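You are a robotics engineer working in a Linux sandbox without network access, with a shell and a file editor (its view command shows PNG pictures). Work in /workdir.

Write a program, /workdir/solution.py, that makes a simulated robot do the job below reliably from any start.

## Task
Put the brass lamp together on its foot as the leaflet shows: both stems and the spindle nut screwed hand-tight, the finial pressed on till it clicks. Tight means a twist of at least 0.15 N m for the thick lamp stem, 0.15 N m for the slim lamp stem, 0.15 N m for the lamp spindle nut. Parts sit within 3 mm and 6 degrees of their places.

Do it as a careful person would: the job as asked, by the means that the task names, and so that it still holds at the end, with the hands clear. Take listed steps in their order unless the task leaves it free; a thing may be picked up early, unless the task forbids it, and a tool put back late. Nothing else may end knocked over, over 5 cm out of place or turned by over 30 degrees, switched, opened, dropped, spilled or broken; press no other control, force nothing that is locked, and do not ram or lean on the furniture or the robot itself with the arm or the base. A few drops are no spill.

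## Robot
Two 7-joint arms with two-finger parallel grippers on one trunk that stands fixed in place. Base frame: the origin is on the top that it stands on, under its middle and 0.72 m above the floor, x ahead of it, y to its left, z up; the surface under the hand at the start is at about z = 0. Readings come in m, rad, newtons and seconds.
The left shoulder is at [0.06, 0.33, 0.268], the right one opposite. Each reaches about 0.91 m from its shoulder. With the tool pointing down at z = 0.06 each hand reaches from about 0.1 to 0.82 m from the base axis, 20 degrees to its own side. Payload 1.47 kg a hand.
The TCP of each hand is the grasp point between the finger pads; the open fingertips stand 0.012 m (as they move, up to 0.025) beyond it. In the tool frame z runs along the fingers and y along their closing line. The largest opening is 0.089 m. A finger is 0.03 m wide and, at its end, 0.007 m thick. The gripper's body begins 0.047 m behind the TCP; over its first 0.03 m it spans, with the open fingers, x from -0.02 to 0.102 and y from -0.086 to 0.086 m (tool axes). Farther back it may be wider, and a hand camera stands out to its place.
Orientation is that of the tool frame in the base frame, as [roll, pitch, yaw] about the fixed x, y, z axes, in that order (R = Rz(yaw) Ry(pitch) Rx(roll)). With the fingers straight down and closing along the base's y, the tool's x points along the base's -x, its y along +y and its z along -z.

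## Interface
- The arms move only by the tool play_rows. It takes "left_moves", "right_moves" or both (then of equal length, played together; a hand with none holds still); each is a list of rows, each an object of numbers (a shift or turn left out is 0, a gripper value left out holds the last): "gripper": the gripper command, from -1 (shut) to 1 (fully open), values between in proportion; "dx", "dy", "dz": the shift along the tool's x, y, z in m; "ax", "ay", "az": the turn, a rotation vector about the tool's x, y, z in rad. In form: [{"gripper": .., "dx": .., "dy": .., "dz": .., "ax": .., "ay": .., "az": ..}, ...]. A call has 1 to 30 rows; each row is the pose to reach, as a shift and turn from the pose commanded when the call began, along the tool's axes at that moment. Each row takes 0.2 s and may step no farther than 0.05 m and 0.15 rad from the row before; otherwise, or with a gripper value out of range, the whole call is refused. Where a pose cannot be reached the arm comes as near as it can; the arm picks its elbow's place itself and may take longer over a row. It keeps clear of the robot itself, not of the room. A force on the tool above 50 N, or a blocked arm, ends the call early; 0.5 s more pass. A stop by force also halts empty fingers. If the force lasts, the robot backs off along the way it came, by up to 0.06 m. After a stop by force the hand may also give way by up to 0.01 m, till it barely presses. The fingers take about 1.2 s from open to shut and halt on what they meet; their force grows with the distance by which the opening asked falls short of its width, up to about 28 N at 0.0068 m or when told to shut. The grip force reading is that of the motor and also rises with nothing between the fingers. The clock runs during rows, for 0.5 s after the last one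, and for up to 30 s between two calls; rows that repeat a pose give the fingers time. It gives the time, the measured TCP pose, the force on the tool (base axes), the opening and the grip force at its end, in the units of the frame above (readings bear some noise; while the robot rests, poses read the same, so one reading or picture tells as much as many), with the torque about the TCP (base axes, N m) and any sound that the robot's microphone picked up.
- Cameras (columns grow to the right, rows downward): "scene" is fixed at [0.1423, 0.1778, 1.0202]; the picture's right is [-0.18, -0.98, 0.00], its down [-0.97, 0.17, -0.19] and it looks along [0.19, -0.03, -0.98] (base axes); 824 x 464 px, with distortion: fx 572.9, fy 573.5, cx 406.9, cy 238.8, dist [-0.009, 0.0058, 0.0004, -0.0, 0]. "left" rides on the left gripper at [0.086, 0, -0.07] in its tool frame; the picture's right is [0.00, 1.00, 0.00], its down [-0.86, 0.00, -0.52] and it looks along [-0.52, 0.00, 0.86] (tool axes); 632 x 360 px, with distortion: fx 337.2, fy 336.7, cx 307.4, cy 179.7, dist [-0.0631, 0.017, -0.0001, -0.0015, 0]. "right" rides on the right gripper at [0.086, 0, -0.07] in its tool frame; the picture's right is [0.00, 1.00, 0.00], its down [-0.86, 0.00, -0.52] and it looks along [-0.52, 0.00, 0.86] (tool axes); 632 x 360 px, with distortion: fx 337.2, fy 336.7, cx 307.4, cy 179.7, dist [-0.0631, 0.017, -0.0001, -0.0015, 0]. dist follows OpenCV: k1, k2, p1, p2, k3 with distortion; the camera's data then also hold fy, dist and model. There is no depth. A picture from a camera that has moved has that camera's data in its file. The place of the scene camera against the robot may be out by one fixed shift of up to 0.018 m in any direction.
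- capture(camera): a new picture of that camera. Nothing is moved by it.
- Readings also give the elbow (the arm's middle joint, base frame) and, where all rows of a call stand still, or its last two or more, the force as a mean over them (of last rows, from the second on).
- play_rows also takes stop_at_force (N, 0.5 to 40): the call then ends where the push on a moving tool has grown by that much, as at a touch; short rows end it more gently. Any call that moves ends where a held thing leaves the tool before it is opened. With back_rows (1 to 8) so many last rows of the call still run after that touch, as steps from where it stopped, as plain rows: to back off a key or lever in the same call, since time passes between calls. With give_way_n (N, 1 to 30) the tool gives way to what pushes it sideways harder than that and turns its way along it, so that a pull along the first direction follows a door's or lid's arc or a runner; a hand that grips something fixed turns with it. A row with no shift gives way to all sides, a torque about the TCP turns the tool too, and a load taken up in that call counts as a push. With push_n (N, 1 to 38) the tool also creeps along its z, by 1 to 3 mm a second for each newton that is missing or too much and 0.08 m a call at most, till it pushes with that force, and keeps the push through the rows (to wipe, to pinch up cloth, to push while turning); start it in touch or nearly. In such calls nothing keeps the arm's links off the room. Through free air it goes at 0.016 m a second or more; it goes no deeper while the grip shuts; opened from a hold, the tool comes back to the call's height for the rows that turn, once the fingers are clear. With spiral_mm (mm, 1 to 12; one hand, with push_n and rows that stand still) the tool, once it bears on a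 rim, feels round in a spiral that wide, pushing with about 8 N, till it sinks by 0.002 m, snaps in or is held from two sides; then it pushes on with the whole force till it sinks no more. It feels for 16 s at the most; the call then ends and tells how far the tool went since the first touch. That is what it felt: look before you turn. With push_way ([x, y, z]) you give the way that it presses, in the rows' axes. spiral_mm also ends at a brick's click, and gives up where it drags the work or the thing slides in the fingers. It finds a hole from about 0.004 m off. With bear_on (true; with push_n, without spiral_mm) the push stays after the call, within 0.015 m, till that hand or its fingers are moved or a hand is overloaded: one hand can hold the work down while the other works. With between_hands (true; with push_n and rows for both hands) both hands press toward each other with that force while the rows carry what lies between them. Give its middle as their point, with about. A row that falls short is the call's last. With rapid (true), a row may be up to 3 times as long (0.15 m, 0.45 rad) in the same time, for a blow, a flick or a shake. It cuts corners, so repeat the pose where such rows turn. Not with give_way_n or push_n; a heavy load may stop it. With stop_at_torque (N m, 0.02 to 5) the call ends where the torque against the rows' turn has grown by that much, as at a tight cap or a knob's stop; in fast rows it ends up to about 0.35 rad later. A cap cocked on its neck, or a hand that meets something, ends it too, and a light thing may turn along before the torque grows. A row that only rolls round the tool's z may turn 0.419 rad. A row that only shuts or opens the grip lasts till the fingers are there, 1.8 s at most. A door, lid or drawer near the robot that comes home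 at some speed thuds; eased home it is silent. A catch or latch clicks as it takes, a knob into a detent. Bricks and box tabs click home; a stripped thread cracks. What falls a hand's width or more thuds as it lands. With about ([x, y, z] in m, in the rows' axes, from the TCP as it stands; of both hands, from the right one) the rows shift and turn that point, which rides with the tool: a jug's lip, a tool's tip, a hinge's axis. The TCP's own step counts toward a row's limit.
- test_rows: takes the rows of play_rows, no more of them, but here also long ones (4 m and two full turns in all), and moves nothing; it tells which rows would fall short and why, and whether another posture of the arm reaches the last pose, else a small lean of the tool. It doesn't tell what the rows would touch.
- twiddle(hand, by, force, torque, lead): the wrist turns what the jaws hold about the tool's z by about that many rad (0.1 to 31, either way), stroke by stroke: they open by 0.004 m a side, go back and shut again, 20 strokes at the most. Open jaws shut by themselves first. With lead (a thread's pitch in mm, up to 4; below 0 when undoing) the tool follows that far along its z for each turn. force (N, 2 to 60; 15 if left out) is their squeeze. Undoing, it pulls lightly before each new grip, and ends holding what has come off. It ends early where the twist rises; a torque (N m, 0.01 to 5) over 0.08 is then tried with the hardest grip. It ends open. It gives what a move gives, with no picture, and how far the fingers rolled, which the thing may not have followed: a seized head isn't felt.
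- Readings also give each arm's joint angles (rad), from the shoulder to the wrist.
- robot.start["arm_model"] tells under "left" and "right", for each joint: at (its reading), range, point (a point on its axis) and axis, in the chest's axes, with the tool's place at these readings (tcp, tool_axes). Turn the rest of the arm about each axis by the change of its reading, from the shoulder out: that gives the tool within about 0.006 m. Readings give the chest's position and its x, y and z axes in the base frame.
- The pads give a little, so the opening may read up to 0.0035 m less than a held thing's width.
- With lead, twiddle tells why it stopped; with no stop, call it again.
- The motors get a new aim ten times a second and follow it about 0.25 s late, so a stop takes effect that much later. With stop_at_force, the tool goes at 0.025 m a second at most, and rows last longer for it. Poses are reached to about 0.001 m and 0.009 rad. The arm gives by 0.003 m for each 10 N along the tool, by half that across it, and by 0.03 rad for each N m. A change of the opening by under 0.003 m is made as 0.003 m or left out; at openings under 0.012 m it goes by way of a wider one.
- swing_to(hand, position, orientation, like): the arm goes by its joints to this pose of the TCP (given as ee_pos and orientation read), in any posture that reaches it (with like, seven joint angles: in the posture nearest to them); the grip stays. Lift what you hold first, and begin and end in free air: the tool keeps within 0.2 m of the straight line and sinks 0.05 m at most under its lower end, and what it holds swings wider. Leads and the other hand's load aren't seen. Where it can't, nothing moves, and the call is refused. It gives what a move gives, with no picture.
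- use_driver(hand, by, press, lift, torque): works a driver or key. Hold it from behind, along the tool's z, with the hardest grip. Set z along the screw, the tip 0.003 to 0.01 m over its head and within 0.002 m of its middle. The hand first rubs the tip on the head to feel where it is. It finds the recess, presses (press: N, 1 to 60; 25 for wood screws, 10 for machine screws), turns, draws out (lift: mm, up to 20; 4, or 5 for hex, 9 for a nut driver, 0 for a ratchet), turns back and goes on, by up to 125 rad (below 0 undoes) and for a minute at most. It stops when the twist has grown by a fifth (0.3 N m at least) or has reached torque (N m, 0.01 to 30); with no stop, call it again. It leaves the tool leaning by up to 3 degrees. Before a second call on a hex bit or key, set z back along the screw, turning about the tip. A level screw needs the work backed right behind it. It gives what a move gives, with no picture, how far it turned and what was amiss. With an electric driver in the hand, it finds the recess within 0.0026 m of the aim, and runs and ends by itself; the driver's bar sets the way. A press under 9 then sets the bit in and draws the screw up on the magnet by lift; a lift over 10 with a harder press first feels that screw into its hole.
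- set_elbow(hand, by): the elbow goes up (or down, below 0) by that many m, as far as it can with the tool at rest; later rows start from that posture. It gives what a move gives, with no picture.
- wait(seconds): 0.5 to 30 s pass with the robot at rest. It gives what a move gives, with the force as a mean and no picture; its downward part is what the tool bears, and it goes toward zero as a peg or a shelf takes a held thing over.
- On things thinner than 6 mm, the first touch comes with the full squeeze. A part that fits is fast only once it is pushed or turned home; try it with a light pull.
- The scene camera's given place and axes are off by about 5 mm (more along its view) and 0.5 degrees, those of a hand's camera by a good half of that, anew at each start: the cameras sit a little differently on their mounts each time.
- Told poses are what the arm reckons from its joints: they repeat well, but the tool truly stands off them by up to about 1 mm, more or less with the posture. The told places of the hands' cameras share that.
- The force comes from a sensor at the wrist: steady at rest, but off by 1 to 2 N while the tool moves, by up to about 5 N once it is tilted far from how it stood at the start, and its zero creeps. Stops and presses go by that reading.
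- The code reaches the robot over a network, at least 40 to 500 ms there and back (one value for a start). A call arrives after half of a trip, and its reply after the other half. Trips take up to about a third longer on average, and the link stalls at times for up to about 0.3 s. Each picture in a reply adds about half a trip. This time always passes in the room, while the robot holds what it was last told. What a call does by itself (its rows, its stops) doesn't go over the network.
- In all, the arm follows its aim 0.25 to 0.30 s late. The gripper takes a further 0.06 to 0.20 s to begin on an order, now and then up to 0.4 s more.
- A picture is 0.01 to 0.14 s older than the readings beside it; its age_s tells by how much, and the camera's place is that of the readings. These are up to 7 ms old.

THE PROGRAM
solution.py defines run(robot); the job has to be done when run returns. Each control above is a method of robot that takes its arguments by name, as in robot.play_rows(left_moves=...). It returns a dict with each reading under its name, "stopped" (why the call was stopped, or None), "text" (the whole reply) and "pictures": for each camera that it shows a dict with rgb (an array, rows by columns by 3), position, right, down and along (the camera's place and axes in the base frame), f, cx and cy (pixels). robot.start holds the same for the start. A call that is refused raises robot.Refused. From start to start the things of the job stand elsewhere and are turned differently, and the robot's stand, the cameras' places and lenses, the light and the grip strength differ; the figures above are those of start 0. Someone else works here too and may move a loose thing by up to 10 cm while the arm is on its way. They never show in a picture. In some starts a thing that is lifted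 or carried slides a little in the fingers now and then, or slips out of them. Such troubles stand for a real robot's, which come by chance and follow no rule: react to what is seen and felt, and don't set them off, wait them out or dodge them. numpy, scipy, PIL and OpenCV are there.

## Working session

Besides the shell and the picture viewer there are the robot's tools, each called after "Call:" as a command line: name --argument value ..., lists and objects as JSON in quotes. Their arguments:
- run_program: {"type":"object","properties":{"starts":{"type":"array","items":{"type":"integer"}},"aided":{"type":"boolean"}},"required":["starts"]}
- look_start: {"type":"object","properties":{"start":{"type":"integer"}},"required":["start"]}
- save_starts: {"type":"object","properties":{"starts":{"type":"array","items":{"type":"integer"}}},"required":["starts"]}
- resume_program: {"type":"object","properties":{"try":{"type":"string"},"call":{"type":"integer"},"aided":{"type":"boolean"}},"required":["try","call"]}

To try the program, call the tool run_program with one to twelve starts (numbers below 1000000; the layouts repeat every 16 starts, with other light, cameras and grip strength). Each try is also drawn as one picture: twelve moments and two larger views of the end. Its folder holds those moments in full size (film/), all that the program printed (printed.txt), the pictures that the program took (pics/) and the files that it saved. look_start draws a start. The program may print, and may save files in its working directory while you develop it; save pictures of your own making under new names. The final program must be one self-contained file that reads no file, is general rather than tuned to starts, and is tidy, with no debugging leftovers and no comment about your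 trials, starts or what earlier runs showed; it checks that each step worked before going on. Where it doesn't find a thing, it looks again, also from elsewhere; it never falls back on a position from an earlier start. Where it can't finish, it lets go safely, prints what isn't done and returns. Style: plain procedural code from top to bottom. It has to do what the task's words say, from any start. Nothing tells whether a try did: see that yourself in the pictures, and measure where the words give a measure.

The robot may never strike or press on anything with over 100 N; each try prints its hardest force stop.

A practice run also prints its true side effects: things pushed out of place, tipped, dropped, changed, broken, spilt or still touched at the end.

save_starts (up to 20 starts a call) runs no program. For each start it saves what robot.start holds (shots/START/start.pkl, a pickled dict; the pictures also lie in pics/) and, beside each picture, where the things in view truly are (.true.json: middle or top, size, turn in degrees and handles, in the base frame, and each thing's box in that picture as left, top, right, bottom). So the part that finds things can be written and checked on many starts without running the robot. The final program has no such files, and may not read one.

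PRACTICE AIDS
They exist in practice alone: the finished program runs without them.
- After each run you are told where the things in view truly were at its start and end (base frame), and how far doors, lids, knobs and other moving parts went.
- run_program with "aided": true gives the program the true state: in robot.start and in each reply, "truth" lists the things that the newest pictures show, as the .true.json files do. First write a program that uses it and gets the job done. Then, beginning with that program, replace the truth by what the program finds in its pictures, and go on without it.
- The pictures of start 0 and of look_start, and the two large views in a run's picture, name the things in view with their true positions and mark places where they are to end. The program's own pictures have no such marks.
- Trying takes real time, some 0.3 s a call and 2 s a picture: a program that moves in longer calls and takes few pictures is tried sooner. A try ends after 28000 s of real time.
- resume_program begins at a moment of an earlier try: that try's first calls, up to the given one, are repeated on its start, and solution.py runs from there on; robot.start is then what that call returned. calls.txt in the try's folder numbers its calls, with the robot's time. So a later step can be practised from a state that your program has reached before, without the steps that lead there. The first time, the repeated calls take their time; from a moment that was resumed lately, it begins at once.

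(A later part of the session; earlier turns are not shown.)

Call:
run_program --starts '[0,1,5,7,8,10,12,14]' --aided true

```text
start 0: the program ran to its end; ended at 43 s after 30 calls; force stops 0; side effects: none; picture: runs/014_start0/film.png
truly, at the start (base frame, m): lamp drip dish middle [0.405, 0.303, 0.016], turned -167.0 degrees; round lamp bead middle [0.209, 0.319, 0.019], turned -56.0 degrees; flat lamp collar middle [0.307, 0.335, 0.014], turned -90.0 degrees; spouted oil bowl middle [0.449, 0.091, 0.018], turned 143.0 degrees; thick lamp stem middle [0.305, 0.008, 0.025], turned 76.0 degrees; slim lamp stem middle [0.171, 0.146, 0.019], turned 81.0 degrees; lamp spindle nut middle [0.15, 0.228, 0.012], turned 136.0 degrees; pointed lamp finial middle [0.546, 0.328, 0.01], turned 56.0 degrees; mug middle [0.314, 0.532, 0.124], turned -114.0 degrees; mug middle [0.383, 0.525, 0.124], turned -128.0 degrees; tea cup middle [0.473, 0.531, 0.116], turned -97.0 degrees; paper napkin middle [0.325, 0.649, 0.092], its own corners [[0.257, 0.716, 0.117], [0.254, 0.581, 0.114], [0.404, 0.581, 0.088], [0.404, 0.717, 0.088]], 100% lying open; serving tray middle [0.45, 0.6, 0.1], turned -90.0 degrees; paper napkin middle [0.326, 0.649, 0.089], its own corners [[0.256, 0.716, 0.113], [0.254, 0.581, 0.111], [0.404, 0.581, 0.086], [0.404, 0.717, 0.086]], 100% lying open; paper napkin middle [0.325, 0.649, 0.088], its own corners [[0.256, 0.717, 0.112], [0.254, 0.581, 0.109], [0.404, 0.582, 0.085], [0.404, 0.718, 0.085]], 97% lying open; tea cup middle [0.547, 0.523, 0.116], turned -92.0 degrees
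truly, at the end (base frame, m): round lamp bead middle [0.209, 0.319, 0.019], turned -56.0 degrees; spouted oil bowl middle [0.449, 0.091, 0.018], turned 143.0 degrees; thick lamp stem middle [0.305, 0.008, 0.025], turned 76.0 degrees; slim lamp stem middle [0.171, 0.146, 0.019], turned 81.0 degrees; lamp spindle nut middle [0.15, 0.228, 0.012], turned 136.0 degrees; pointed lamp finial middle [0.546, 0.328, 0.01], turned 56.0 degrees; lamp leaflet middle [0.665, 0.175, 0.133], turned -90.0 degrees; milk jug middle [0.48, -0.25, 0.05], turned 60.0 degrees; blue polishing board middle [0.342, 0.175, 0.005], turned -90.0 degrees; saucer middle [0.275, -0.32, 0.009], turned -90.0 degrees; saucer middle [0.275, -0.155, 0.009], turned -90.0 degrees; lamp foot middle [0.302, 0.175, 0.034], turned -90.0 degrees; teaspoon middle [0.38, -0.16, 0.007], turned 93.0 degrees; tea bag middle [0.382, -0.375, 0.004], turned 24.0 degrees; teaspoon middle [0.42, -0.16, 0.007], turned 86.0 degrees; sugar bowl lid middle [0.55, -0.125, 0.076], turned -90.0 degrees
0.17500000000000002

start 1: the program ran to its end; ended at 42 s after 30 calls; force stops 0; side effects: none; picture: runs/014_start1/film.png
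truly, at the start (base frame, m): lamp drip dish middle [0.426, 0.32, 0.016], turned -90.0 degrees; round lamp bead middle [0.174, 0.341, 0.019], turned -13.0 degrees; flat lamp collar middle [0.307, 0.335, 0.014], turned -90.0 degrees; spouted oil bowl middle [0.474, 0.089, 0.018], turned -113.0 degrees; thick lamp stem middle [0.212, 0.28, 0.025], turned 46.0 degrees; slim lamp stem middle [0.153, 0.112, 0.013], turned 84.0 degrees; lamp spindle nut middle [0.237, 0.041, 0.022], turned -122.0 degrees; pointed lamp finial middle [0.521, 0.188, 0.014], turned -115.0 degrees; mug middle [0.314, 0.532, 0.124], turned -114.0 degrees; mug middle [0.383, 0.525, 0.124], turned -128.0 degrees; tea cup middle [0.472, 0.531, 0.116], turned -97.0 degrees; paper napkin middle [0.325, 0.649, 0.092], its own corners [[0.257, 0.716, 0.117], [0.254, 0.581, 0.114], [0.404, 0.581, 0.088], [0.404, 0.717, 0.088]], 100% lying open; serving tray middle [0.45, 0.6, 0.1], turned -90.0 degrees; sugar bowl lid middle [0.55, -0.125, 0.076], turned -90.0 degrees; tea cup middle [0.547, 0.524, 0.116], turned -92.0 degrees; mixture packet middle [0.483, 0.67, 0.108], turned 178.0 degrees
truly, at the end (base frame, m): lamp drip dish middle [0.426, 0.32, 0.016], turned -90.0 degrees; spouted oil bowl middle [0.474, 0.089, 0.018], turned -113.0 degrees; thick lamp stem middle [0.212, 0.28, 0.025], turned 46.0 degrees; slim lamp stem middle [0.153, 0.112, 0.013], turned 84.0 degrees; lamp spindle nut middle [0.237, 0.041, 0.022], turned -122.0 degrees; pointed lamp finial middle [0.521, 0.188, 0.014], turned -115.0 degrees; lamp leaflet middle [0.66, 0.173, 0.133], turned -91.0 degrees; milk jug middle [0.48, -0.25, 0.05], turned 60.0 degrees; blue polishing board middle [0.342, 0.175, 0.005], turned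 -90.0 degrees; saucer middle [0.275, -0.32, 0.009], turned -90.0 degrees; saucer middle [0.275, -0.155, 0.009], turned -90.0 degrees; lamp foot middle [0.302, 0.175, 0.034], turned -90.0 degrees; teaspoon middle [0.38, -0.16, 0.007], turned 93.0 degrees; tea bag middle [0.382, -0.375, 0.004], turned 24.0 degrees; teaspoon middle [0.42, -0.16, 0.007], turned 86.0 degrees; sugar bowl lid middle [0.55, -0.125, 0.076], turned -90.0 degrees
0.17500000000000002

start 5: the program ran to its end; ended at 50 s after 30 calls; force stops 0; side effects: none; picture: runs/014_start5/film.png
truly, at the start (base frame, m): lamp drip dish middle [0.45, 0.362, 0.016], turned 47.0 degrees; round lamp bead middle [0.19, 0.406, 0.019], turned 112.0 degrees; flat lamp collar middle [0.328, 0.357, 0.014], turned 144.0 degrees; spouted oil bowl middle [0.502, 0.128, 0.018], turned -7.0 degrees; thick lamp stem middle [0.444, 0.008, 0.022], turned -6.0 degrees; slim lamp stem middle [0.137, 0.237, 0.013], turned -138.0 degrees; lamp spindle nut middle [0.174, 0.18, 0.021], turned 60.0 degrees; pointed lamp finial middle [0.416, 0.257, 0.022], turned -144.0 degrees; mug middle [0.383, 0.575, 0.124], turned -128.0 degrees; sugar bowl lid middle [0.55, -0.075, 0.076], turned -90.0 degrees; mug middle [0.314, 0.582, 0.124], turned -114.0 degrees; tea cup middle [0.473, 0.581, 0.116], turned -97.0 degrees; sugar bowl middle [0.55, -0.075, 0.033], turned -90.0 degrees; tea cup middle [0.547, 0.573, 0.116], turned -92.0 degrees; mesh napkin holder middle [0.67, -0.05, 0.049], turned -90.0 degrees; teaspoon middle [0.42, -0.11, 0.007], turned 86.0 degrees
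truly, at the end (base frame, m): lamp drip dish middle [0.45, 0.362, 0.016], turned 47.0 degrees; round lamp bead middle [0.19, 0.406, 0.019], turned 112.0 degrees; flat lamp collar middle [0.328, 0.357, 0.014], turned 144.0 degrees; spouted oil bowl middle [0.502, 0.128, 0.018], turned -7.0 degrees; thick lamp stem middle [0.444, 0.008, 0.022], turned -6.0 degrees; slim lamp stem middle [0.137, 0.237, 0.013], turned -138.0 degrees; lamp spindle nut middle [0.174, 0.18, 0.021], turned 60.0 degrees; pointed lamp finial middle [0.416, 0.257, 0.022], turned -144.0 degrees; lamp leaflet middle [0.665, 0.225, 0.133], turned -90.0 degrees; milk jug middle [0.48, -0.2, 0.05], turned 60.0 degrees; saucer middle [0.275, -0.27, 0.009], turned -90.0 degrees; blue polishing board middle [0.342, 0.225, 0.005], turned -90.0 degrees; tea bag middle [0.382, -0.325, 0.004], turned 24.0 degrees; lamp foot middle [0.302, 0.225, 0.034], turned -90.0 degrees; sponge middle [0.26, -0.405, 0.016]; saucer middle [0.275, -0.105, 0.009], turned -90.0 degrees
0.225

start 7: the program ran to its end; ended at 46 s after 30 calls; force stops 0; side effects: none; picture: runs/014_start7/film.png
truly, at the start (base frame, m): lamp drip dish middle [0.374, 0.459, 0.016], turned -153.0 degrees; round lamp bead middle [0.164, 0.422, 0.016], turned 103.0 degrees; flat lamp collar middle [0.259, 0.488, 0.014], turned -151.0 degrees; spouted oil bowl middle [0.481, 0.171, 0.018], turned 115.0 degrees; thick lamp stem middle [0.325, 0.173, 0.025], turned 128.0 degrees; slim lamp stem middle [0.138, 0.151, 0.013], turned -56.0 degrees; lamp spindle nut middle [0.212, 0.148, 0.022], turned 4.0 degrees; pointed lamp finial middle [0.413, 0.352, 0.023], turned -160.0 degrees; sugar bowl lid middle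 [0.55, 0.025, 0.076], turned -90.0 degrees; sugar bowl middle [0.55, 0.025, 0.033], turned -90.0 degrees; milk jug middle [0.48, -0.1, 0.05], turned 60.0 degrees; teapot lid middle [0.651, -0.113, 0.11], turned 70.0 degrees; mug middle [0.383, 0.675, 0.124], turned -128.0 degrees; mug middle [0.314, 0.682, 0.124], turned -114.0 degrees; teaspoon middle [0.42, -0.01, 0.007], turned 86.0 degrees; teaspoon middle [0.38, -0.01, 0.007], turned 93.0 degrees
truly, at the end (base frame, m): round lamp bead middle [0.164, 0.422, 0.016], turned 103.0 degrees; spouted oil bowl middle [0.481, 0.171, 0.018], turned 115.0 degrees; thick lamp stem middle [0.325, 0.173, 0.025], turned 128.0 degrees; slim lamp stem middle [0.138, 0.151, 0.013], turned -56.0 degrees; lamp spindle nut middle [0.212, 0.148, 0.022], turned 4.0 degrees; lamp leaflet middle [0.665, 0.325, 0.133], turned -90.0 degrees; sponge middle [0.26, -0.305, 0.016]; blue polishing board middle [0.342, 0.325, 0.005], turned -90.0 degrees; tea bag middle [0.382, -0.225, 0.004], turned 24.0 degrees; saucer middle [0.275, -0.17, 0.009], turned -90.0 degrees; tea bag middle [0.415, -0.295, 0.004], turned -23.0 degrees; lamp foot middle [0.302, 0.325, 0.034], turned -90.0 degrees; milk jug middle [0.48, -0.1, 0.05], turned 60.0 degrees; tea bag middle [0.46, -0.225, 0.004], turned -70.0 degrees; sugar bowl lid middle [0.55, 0.025, 0.076], turned -90.0 degrees; mesh napkin holder middle [0.67, 0.05, 0.049], turned -90.0 degrees
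0.32500000000000007

start 8: the program ran to its end; ended at 45 s after 30 calls; force stops 0; side effects: none; picture: runs/014_start8/film.png
truly, at the start (base frame, m): lamp drip dish middle [0.482, 0.35, 0.016], turned -123.0 degrees; flat lamp collar middle [0.289, 0.374, 0.014], turned 158.0 degrees; spouted oil bowl middle [0.481, 0.141, 0.018], turned 51.0 degrees; thick lamp stem middle [0.348, 0.127, 0.025], turned 25.0 degrees; slim lamp stem middle [0.247, 0.127, 0.022], turned 67.0 degrees; lamp spindle nut middle [0.154, 0.186, 0.014], turned 176.0 degrees; pointed lamp finial middle [0.555, 0.268, 0.01], turned -51.0 degrees; mug middle [0.383, 0.575, 0.124], turned -128.0 degrees; mug middle [0.314, 0.582, 0.124], turned -114.0 degrees; tea cup middle [0.473, 0.581, 0.116], turned -97.0 degrees; tea cup middle [0.547, 0.573, 0.116], turned -92.0 degrees; serving tray middle [0.45, 0.65, 0.1], turned -90.0 degrees; paper napkin middle [0.326, 0.699, 0.092], its own corners [[0.257, 0.766, 0.117], [0.254, 0.631, 0.114], [0.404, 0.631, 0.088], [0.404, 0.767, 0.088]], 100% lying open; low stool middle [0.472, 0.655, 0.04], turned -97.0 degrees; sugar bowl lid middle [0.55, -0.075, 0.076], turned -90.0 degrees; mixture packet middle [0.483, 0.72, 0.108], turned 178.0 degrees
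truly, at the end (base frame, m): lamp drip dish middle [0.482, 0.35, 0.016], turned -123.0 degrees; spouted oil bowl middle [0.481, 0.141, 0.018], turned 51.0 degrees; thick lamp stem middle [0.348, 0.127, 0.025], turned 25.0 degrees; slim lamp stem middle [0.247, 0.127, 0.022], turned 67.0 degrees; lamp spindle nut middle [0.154, 0.186, 0.014], turned 176.0 degrees; pointed lamp finial middle [0.555, 0.268, 0.01], turned -51.0 degrees; lamp leaflet middle [0.665, 0.225, 0.133], turned -90.0 degrees; milk jug middle [0.48, -0.2, 0.05], turned 60.0 degrees; saucer middle [0.275, -0.27, 0.009], turned -90.0 degrees; blue polishing board middle [0.342, 0.225, 0.005], turned -90.0 degrees; tea bag middle [0.382, -0.325, 0.004], turned 24.0 degrees; lamp foot middle [0.302, 0.225, 0.034], turned -90.0 degrees; sponge middle [0.26, -0.405, 0.016]; saucer middle [0.275, -0.105, 0.009], turned -90.0 degrees; sugar bowl lid middle [0.55, -0.075, 0.076], turned -90.0 degrees; tea bag middle [0.46, -0.325, 0.004], turned -70.0 degrees
0.225

start 10: the program ran to its end; ended at 45 s after 30 calls; force stops 0; side effects: none; picture: runs/014_start10/film.png
truly, at the start (base frame, m): lamp drip dish middle [0.419, 0.312, 0.016], turned 73.0 degrees; round lamp bead middle [0.233, 0.353, 0.019], turned -164.0 degrees; flat lamp collar middle [0.299, 0.273, 0.014], turned -96.0 degrees; spouted oil bowl middle [0.463, 0.002, 0.018], turned -15.0 degrees; thick lamp stem middle [0.203, 0.269, 0.025], turned 85.0 degrees; slim lamp stem middle [0.132, -0.08, 0.013], turned 49.0 degrees; lamp spindle nut middle [0.192, 0.129, 0.022], turned 39.0 degrees; pointed lamp finial middle [0.51, 0.336, 0.023], turned 4.0 degrees; mug middle [0.383, 0.525, 0.124],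 turned -128.0 degrees; mug middle [0.314, 0.532, 0.124], turned -114.0 degrees; tea cup middle [0.473, 0.531, 0.116], turned -97.0 degrees; sugar bowl lid middle [0.55, -0.125, 0.076], turned -90.0 degrees; tea cup middle [0.547, 0.523, 0.116], turned -92.0 degrees; sugar bowl middle [0.55, -0.125, 0.033], turned -90.0 degrees; lamp leaflet middle [0.665, 0.175, 0.133], turned -90.0 degrees; serving tray middle [0.45, 0.6, 0.1], turned -90.0 degrees
truly, at the end (base frame, m): lamp drip dish middle [0.419, 0.312, 0.016], turned 73.0 degrees; round lamp bead middle [0.233, 0.353, 0.019], turned -164.0 degrees; flat lamp collar middle [0.299, 0.273, 0.014], turned -96.0 degrees; spouted oil bowl middle [0.463, 0.002, 0.018], turned -15.0 degrees; thick lamp stem middle [0.203, 0.269, 0.025], turned 85.0 degrees; slim lamp stem middle [0.132, -0.08, 0.013], turned 49.0 degrees; lamp spindle nut middle [0.192, 0.129, 0.022], turned 39.0 degrees; lamp leaflet middle [0.665, 0.175, 0.133], turned -90.0 degrees; milk jug middle [0.48, -0.25, 0.05], turned 60.0 degrees; blue polishing board middle [0.342, 0.175, 0.005], turned -90.0 degrees; saucer middle [0.275, -0.32, 0.009], turned -90.0 degrees; saucer middle [0.275, -0.155, 0.009], turned -90.0 degrees; lamp foot middle [0.302, 0.175, 0.034], turned -90.0 degrees; teaspoon middle [0.38, -0.16, 0.007], turned 93.0 degrees; tea bag middle [0.382, -0.375, 0.004], turned 24.0 degrees; teaspoon middle [0.42, -0.16, 0.007], turned 86.0 degrees
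0.17500000000000002

start 12: the program ran to its end; ended at 45 s after 30 calls; force stops 0; side effects: none; picture: runs/014_start12/film.png
truly, at the start (base frame, m): lamp drip dish middle [0.401, 0.37, 0.016], turned -20.0 degrees; round lamp bead middle [0.206, 0.279, 0.019], turned -164.0 degrees; flat lamp collar middle [0.288, 0.388, 0.014], turned -90.0 degrees; spouted oil bowl middle [0.464, 0.089, 0.018], turned 149.0 degrees; thick lamp stem middle [0.211, 0.395, 0.025], turned -21.0 degrees; slim lamp stem middle [0.128, 0.214, 0.013], turned 73.0 degrees; lamp spindle nut middle [0.18, 0.052, 0.022], turned -52.0 degrees; pointed lamp finial middle [0.526, 0.218, 0.014], turned -123.0 degrees; mug middle [0.383, 0.575, 0.124], turned -128.0 degrees; mug middle [0.314, 0.582, 0.124], turned -114.0 degrees; tea cup middle [0.473, 0.581, 0.116], turned -97.0 degrees; serving tray middle [0.45, 0.65, 0.1], turned -90.0 degrees; paper napkin middle [0.326, 0.699, 0.092], its own corners [[0.257, 0.766, 0.117], [0.254, 0.631, 0.114], [0.404, 0.631, 0.088], [0.404, 0.767, 0.088]], 100% lying open; sugar bowl lid middle [0.55, -0.075, 0.076], turned -90.0 degrees; paper napkin middle [0.326, 0.699, 0.089], its own corners [[0.256, 0.766, 0.113], [0.254, 0.631, 0.111], [0.404, 0.631, 0.086], [0.404, 0.767, 0.086]], 100% lying open; tea cup middle [0.547, 0.573, 0.116], turned -92.0 degrees
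truly, at the end (base frame, m): lamp drip dish middle [0.401, 0.37, 0.016], turned -20.0 degrees; round lamp bead middle [0.206, 0.279, 0.019], turned -164.0 degrees; spouted oil bowl middle [0.464, 0.089, 0.018], turned 149.0 degrees; slim lamp stem middle [0.128, 0.214, 0.013], turned 73.0 degrees; lamp spindle nut middle [0.18, 0.052, 0.022], turned -52.0 degrees; pointed lamp finial middle [0.526, 0.218, 0.014], turned -123.0 degrees; lamp leaflet middle [0.665, 0.225, 0.133], turned -90.0 degrees; milk jug middle [0.48, -0.2, 0.05], turned 60.0 degrees; saucer middle [0.275, -0.27, 0.009], turned -90.0 degrees; blue polishing board middle [0.342, 0.225, 0.005], turned -90.0 degrees; tea bag middle [0.382, -0.325, 0.004], turned 24.0 degrees; lamp foot middle [0.302, 0.225, 0.034], turned -90.0 degrees; sponge middle [0.26, -0.405, 0.016]; saucer middle [0.275, -0.105, 0.009], turned -90.0 degrees; sugar bowl lid middle [0.55, -0.075, 0.076], turned -90.0 degrees; tea bag middle [0.46, -0.325, 0.004], turned -70.0 degrees
0.225

start 14: the program ran to its end; ended at 49 s after 30 calls; force stops 0; side effects: none; picture: runs/014_start14/film.png
truly, at the start (base frame, m): lamp drip dish middle [0.466, 0.364, 0.016], turned 25.0 degrees; round lamp bead middle [0.212, 0.338, 0.019], turned 134.0 degrees; flat lamp collar middle [0.319, 0.34, 0.014], turned -85.0 degrees; spouted oil bowl middle [0.384, 0.045, 0.018], turned 155.0 degrees; thick lamp stem middle [0.294, 0.033, 0.025], turned -88.0 degrees; slim lamp stem middle [0.161, 0.124, 0.016], turned -179.0 degrees; lamp spindle nut middle [0.15, 0.255, 0.013], turned 53.0 degrees; pointed lamp finial middle [0.506, 0.262, 0.023], turned -136.0 degrees; mug middle [0.383, 0.575, 0.124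], turned -128.0 degrees; mug middle [0.314, 0.582, 0.124], turned -114.0 degrees; tea cup middle [0.472, 0.581, 0.116], turned -97.0 degrees; serving tray middle [0.45, 0.65, 0.1], turned -90.0 degrees; tea cup middle [0.547, 0.574, 0.116], turned -92.0 degrees; paper napkin middle [0.325, 0.699, 0.092], its own corners [[0.257, 0.766, 0.117], [0.254, 0.631, 0.114], [0.404, 0.631, 0.088], [0.404, 0.767, 0.088]], 100% lying open; mixture packet middle [0.483, 0.72, 0.108], turned 178.0 degrees; sugar bowl lid middle [0.55, -0.075, 0.076], turned -90.0 degrees
truly, at the end (base frame, m): round lamp bead middle [0.212, 0.338, 0.019], turned 134.0 degrees; flat lamp collar middle [0.319, 0.34, 0.014], turned -85.0 degrees; spouted oil bowl middle [0.384, 0.045, 0.018], turned 155.0 degrees; thick lamp stem middle [0.294, 0.033, 0.025], turned -88.0 degrees; slim lamp stem middle [0.161, 0.124, 0.016], turned -179.0 degrees; lamp spindle nut middle [0.15, 0.255, 0.013], turned 53.0 degrees; lamp leaflet middle [0.665, 0.225, 0.133], turned -90.0 degrees; milk jug middle [0.48, -0.2, 0.05], turned 60.0 degrees; saucer middle [0.275, -0.27, 0.009], turned -90.0 degrees; blue polishing board middle [0.342, 0.225, 0.005], turned -90.0 degrees; tea bag middle [0.382, -0.325, 0.004], turned 24.0 degrees; lamp foot middle [0.302, 0.225, 0.034], turned -90.0 degrees; sponge middle [0.26, -0.405, 0.016]; saucer middle [0.275, -0.105, 0.009], turned -90.0 degrees; sugar bowl lid middle [0.55, -0.075, 0.076], turned -90.0 degrees; tea bag middle [0.46, -0.325, 0.004], turned -70.0 degrees
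0.225
```

```bash
cd /workdir; ls runs/014_start0 runs/014_start0/pics | head -40
```

```text
runs/014_start0:
calls.txt
film
film.png
pics
printed.txt
shots.pkl
solution.py

runs/014_start0/pics:
000_left.json
000_left.png
000_right.json
000_right.png
000_scene.json
000_scene.png
004_left.json
004_left.png
007_left.json
007_left.png
011_left.json
011_left.png
014_left.json
014_left.png
018_left.json
018_left.png
021_left.json
021_left.png
025_left.json
025_left.png
029_left.json
029_left.png
032_left.json
032_left.png
036_left.json
036_left.png
```

```bash
cd /workdir; python3 - <<'E'
import pickle,numpy as np,cv2
ims=[]
for s in (0,1,5,7,8,10,12,14):
    o=pickle.load(open(f'runs/014_start{s}/shots.pkl','rb'))
    ims.append(o[-1][1]['rgb'][::-1,::-1,::-1])
o=pickle.load(open(f'runs/014_start12/shots.pkl','rb'))
ims.append(ims[0]*0)
cv2.imwrite('pics/z.png',np.vstack([np.hstack(ims[i:i+3]) for i in range(0,9,3)]))
ims=[x[1]['rgb'][:,:,::-1] for x in o[:9]]
cv2.imwrite('pics/z2.png',np.vstack([np.hstack(ims[i:i+3]) for i in range(0,9,3)]))
E
```

```text
(no output)
```

View /workdir/pics/z.png

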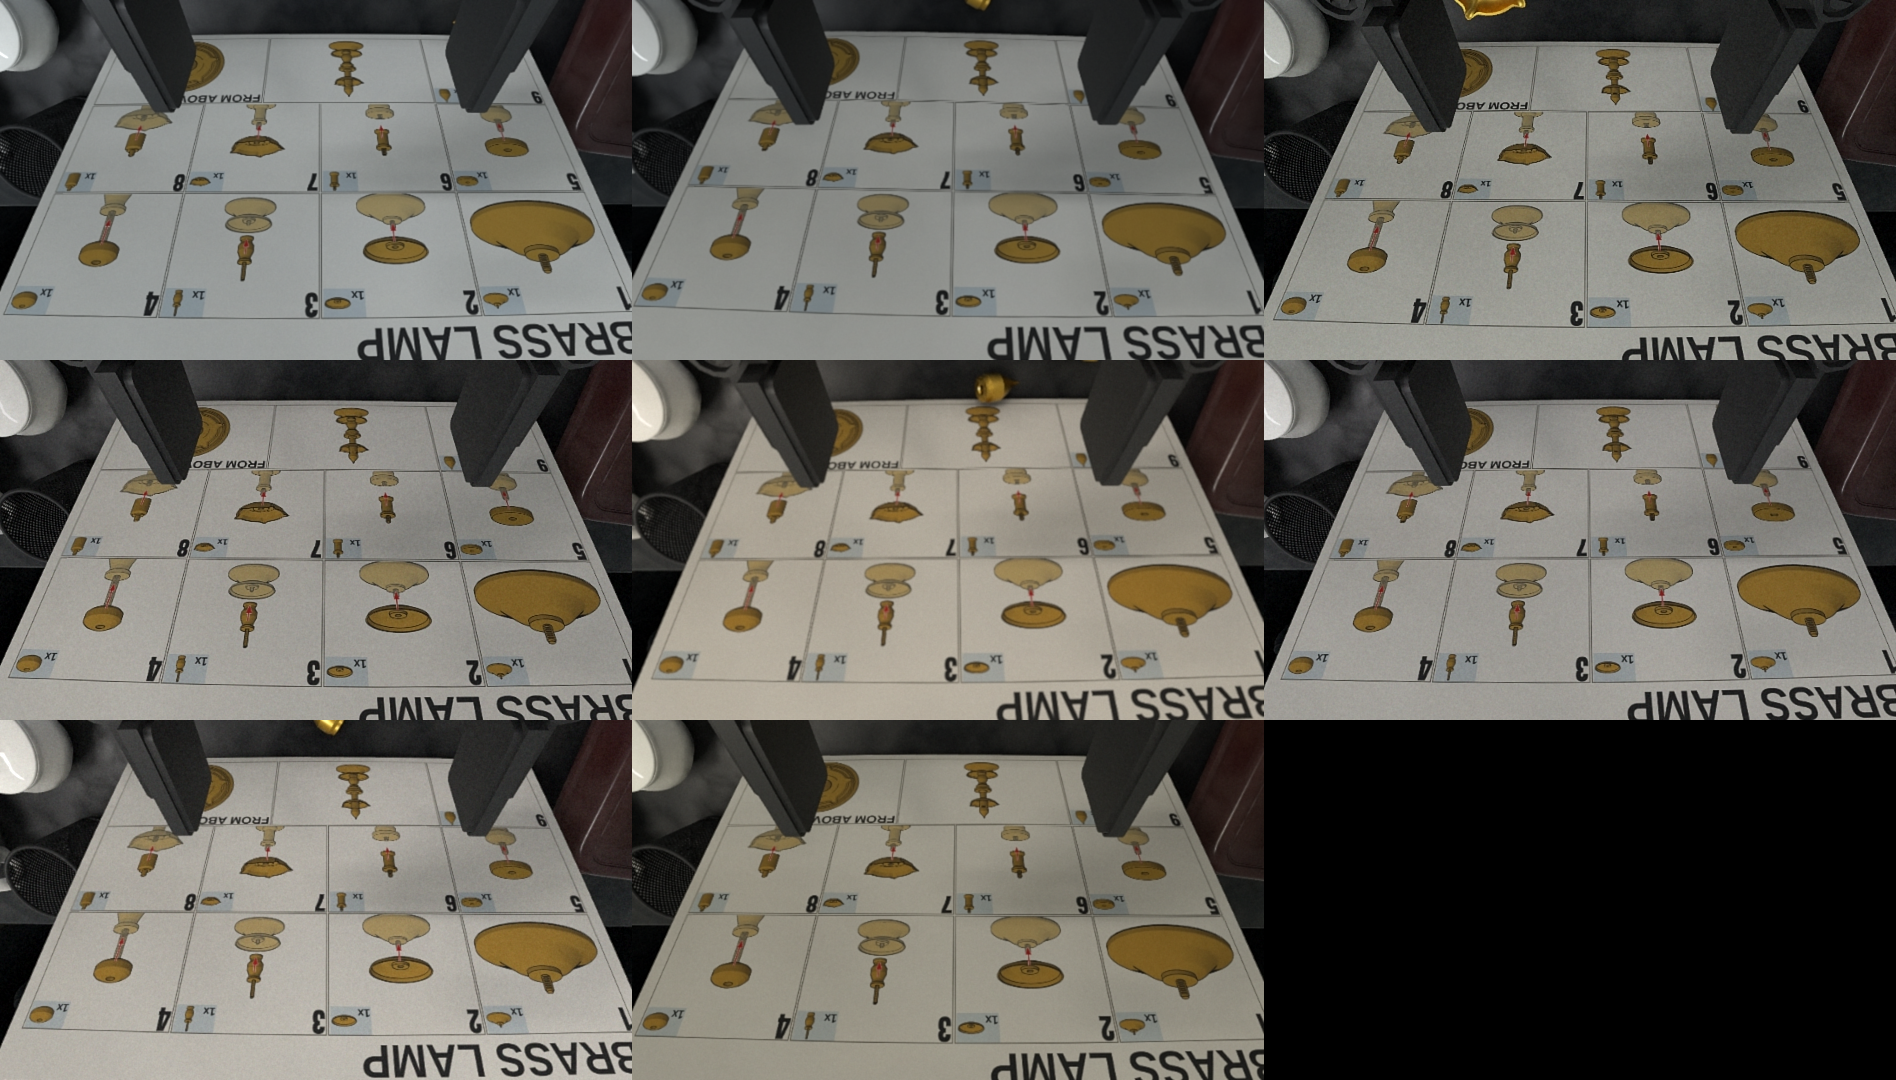

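View /workdir/pics/z2.png

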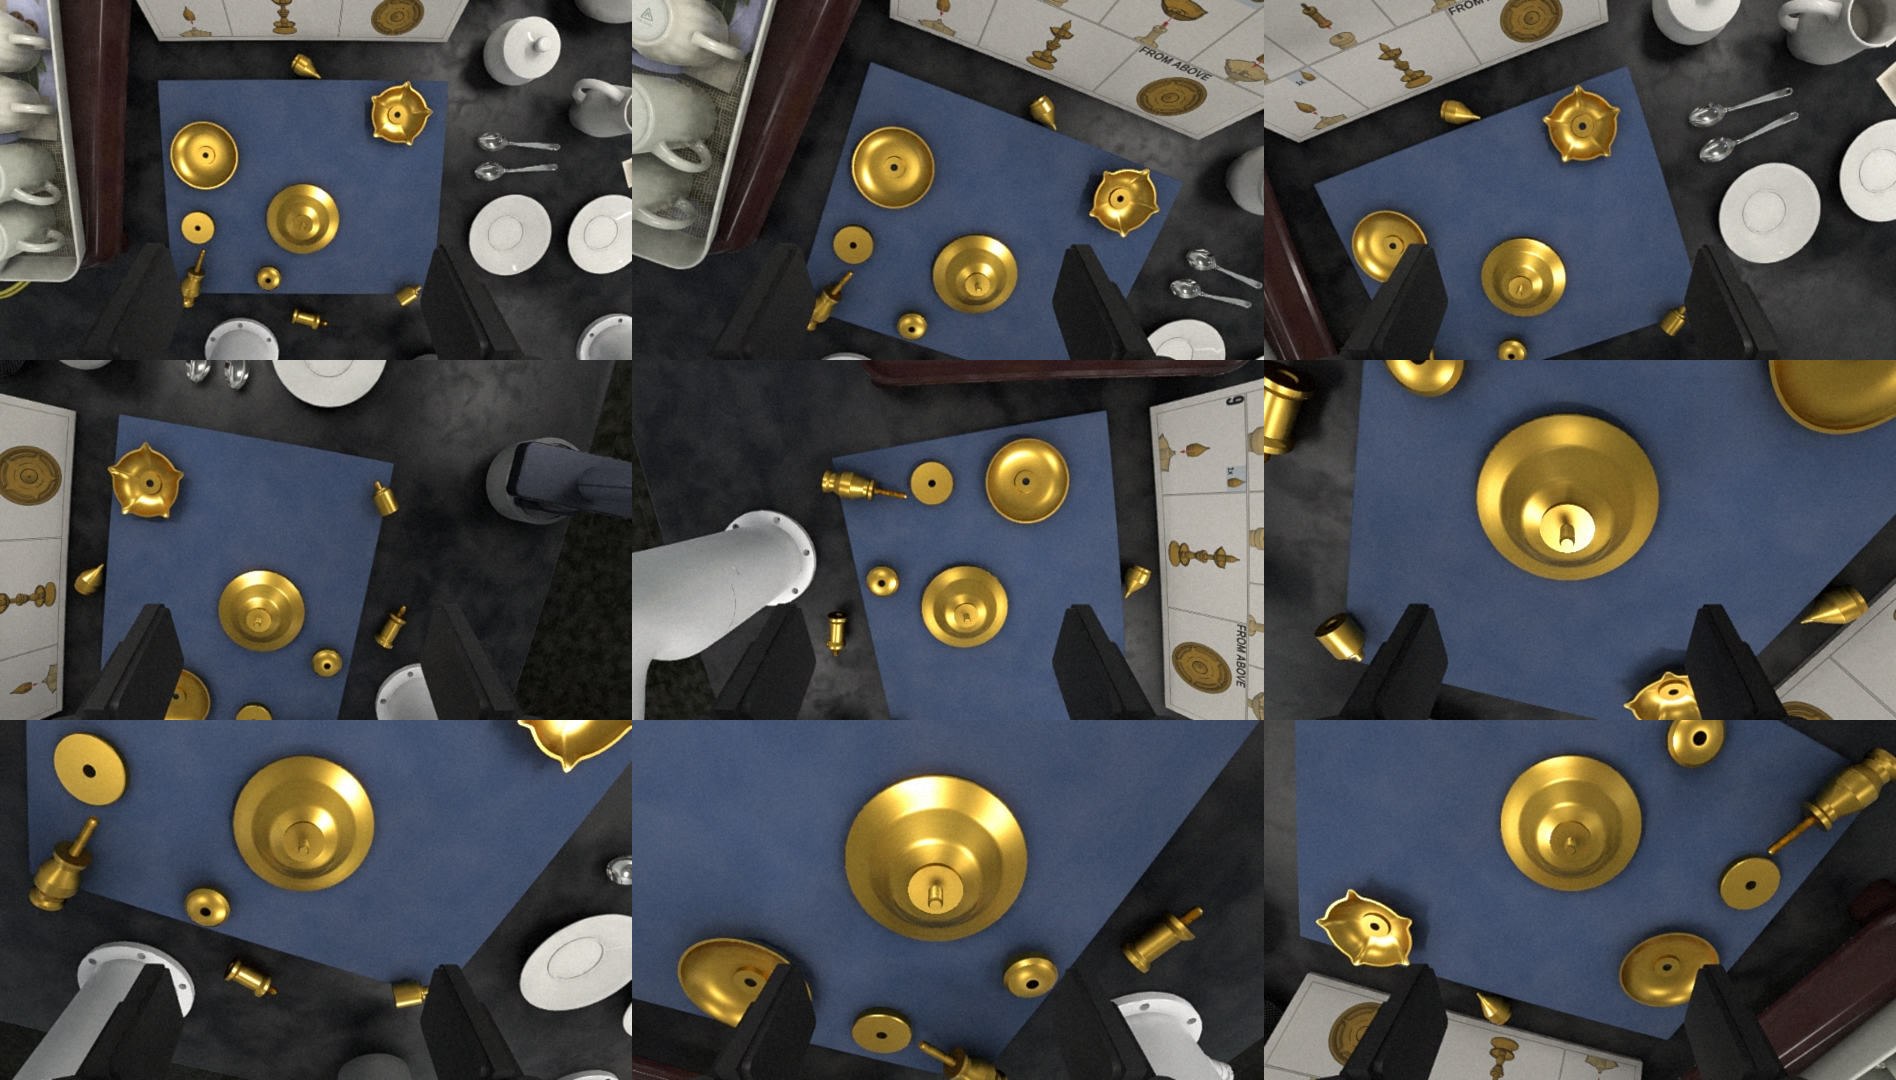

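```bash
cd /workdir; python3 dev/zoom.py; python3 - <<'E'
import pickle,numpy as np,cv2
o=pickle.load(open('runs/007_start0/shots.pkl','rb'))
print([(i,x[0],np.round(x[1]['position'],2).tolist()) for i,x in enumerate(o)])
ims=[x[1]['rgb'][:,:,::-1] for x in o if x[0]!='scene']
while len(ims)%3: ims.append(ims[0]*0)
cv2.imwrite('pics/z2.png',np.vstack([np.hstack(ims[i:i+3]) for i in range(0,len(ims),3)]))
E
```

```text
[(0, 'right', [0.45, -0.1, 0.12]), (1, 'right', [0.3, -0.02, 0.12]), (2, 'left', [0.48, 0.44, 0.12]), (3, 'left', [0.36, 0.32, 0.12])]
```

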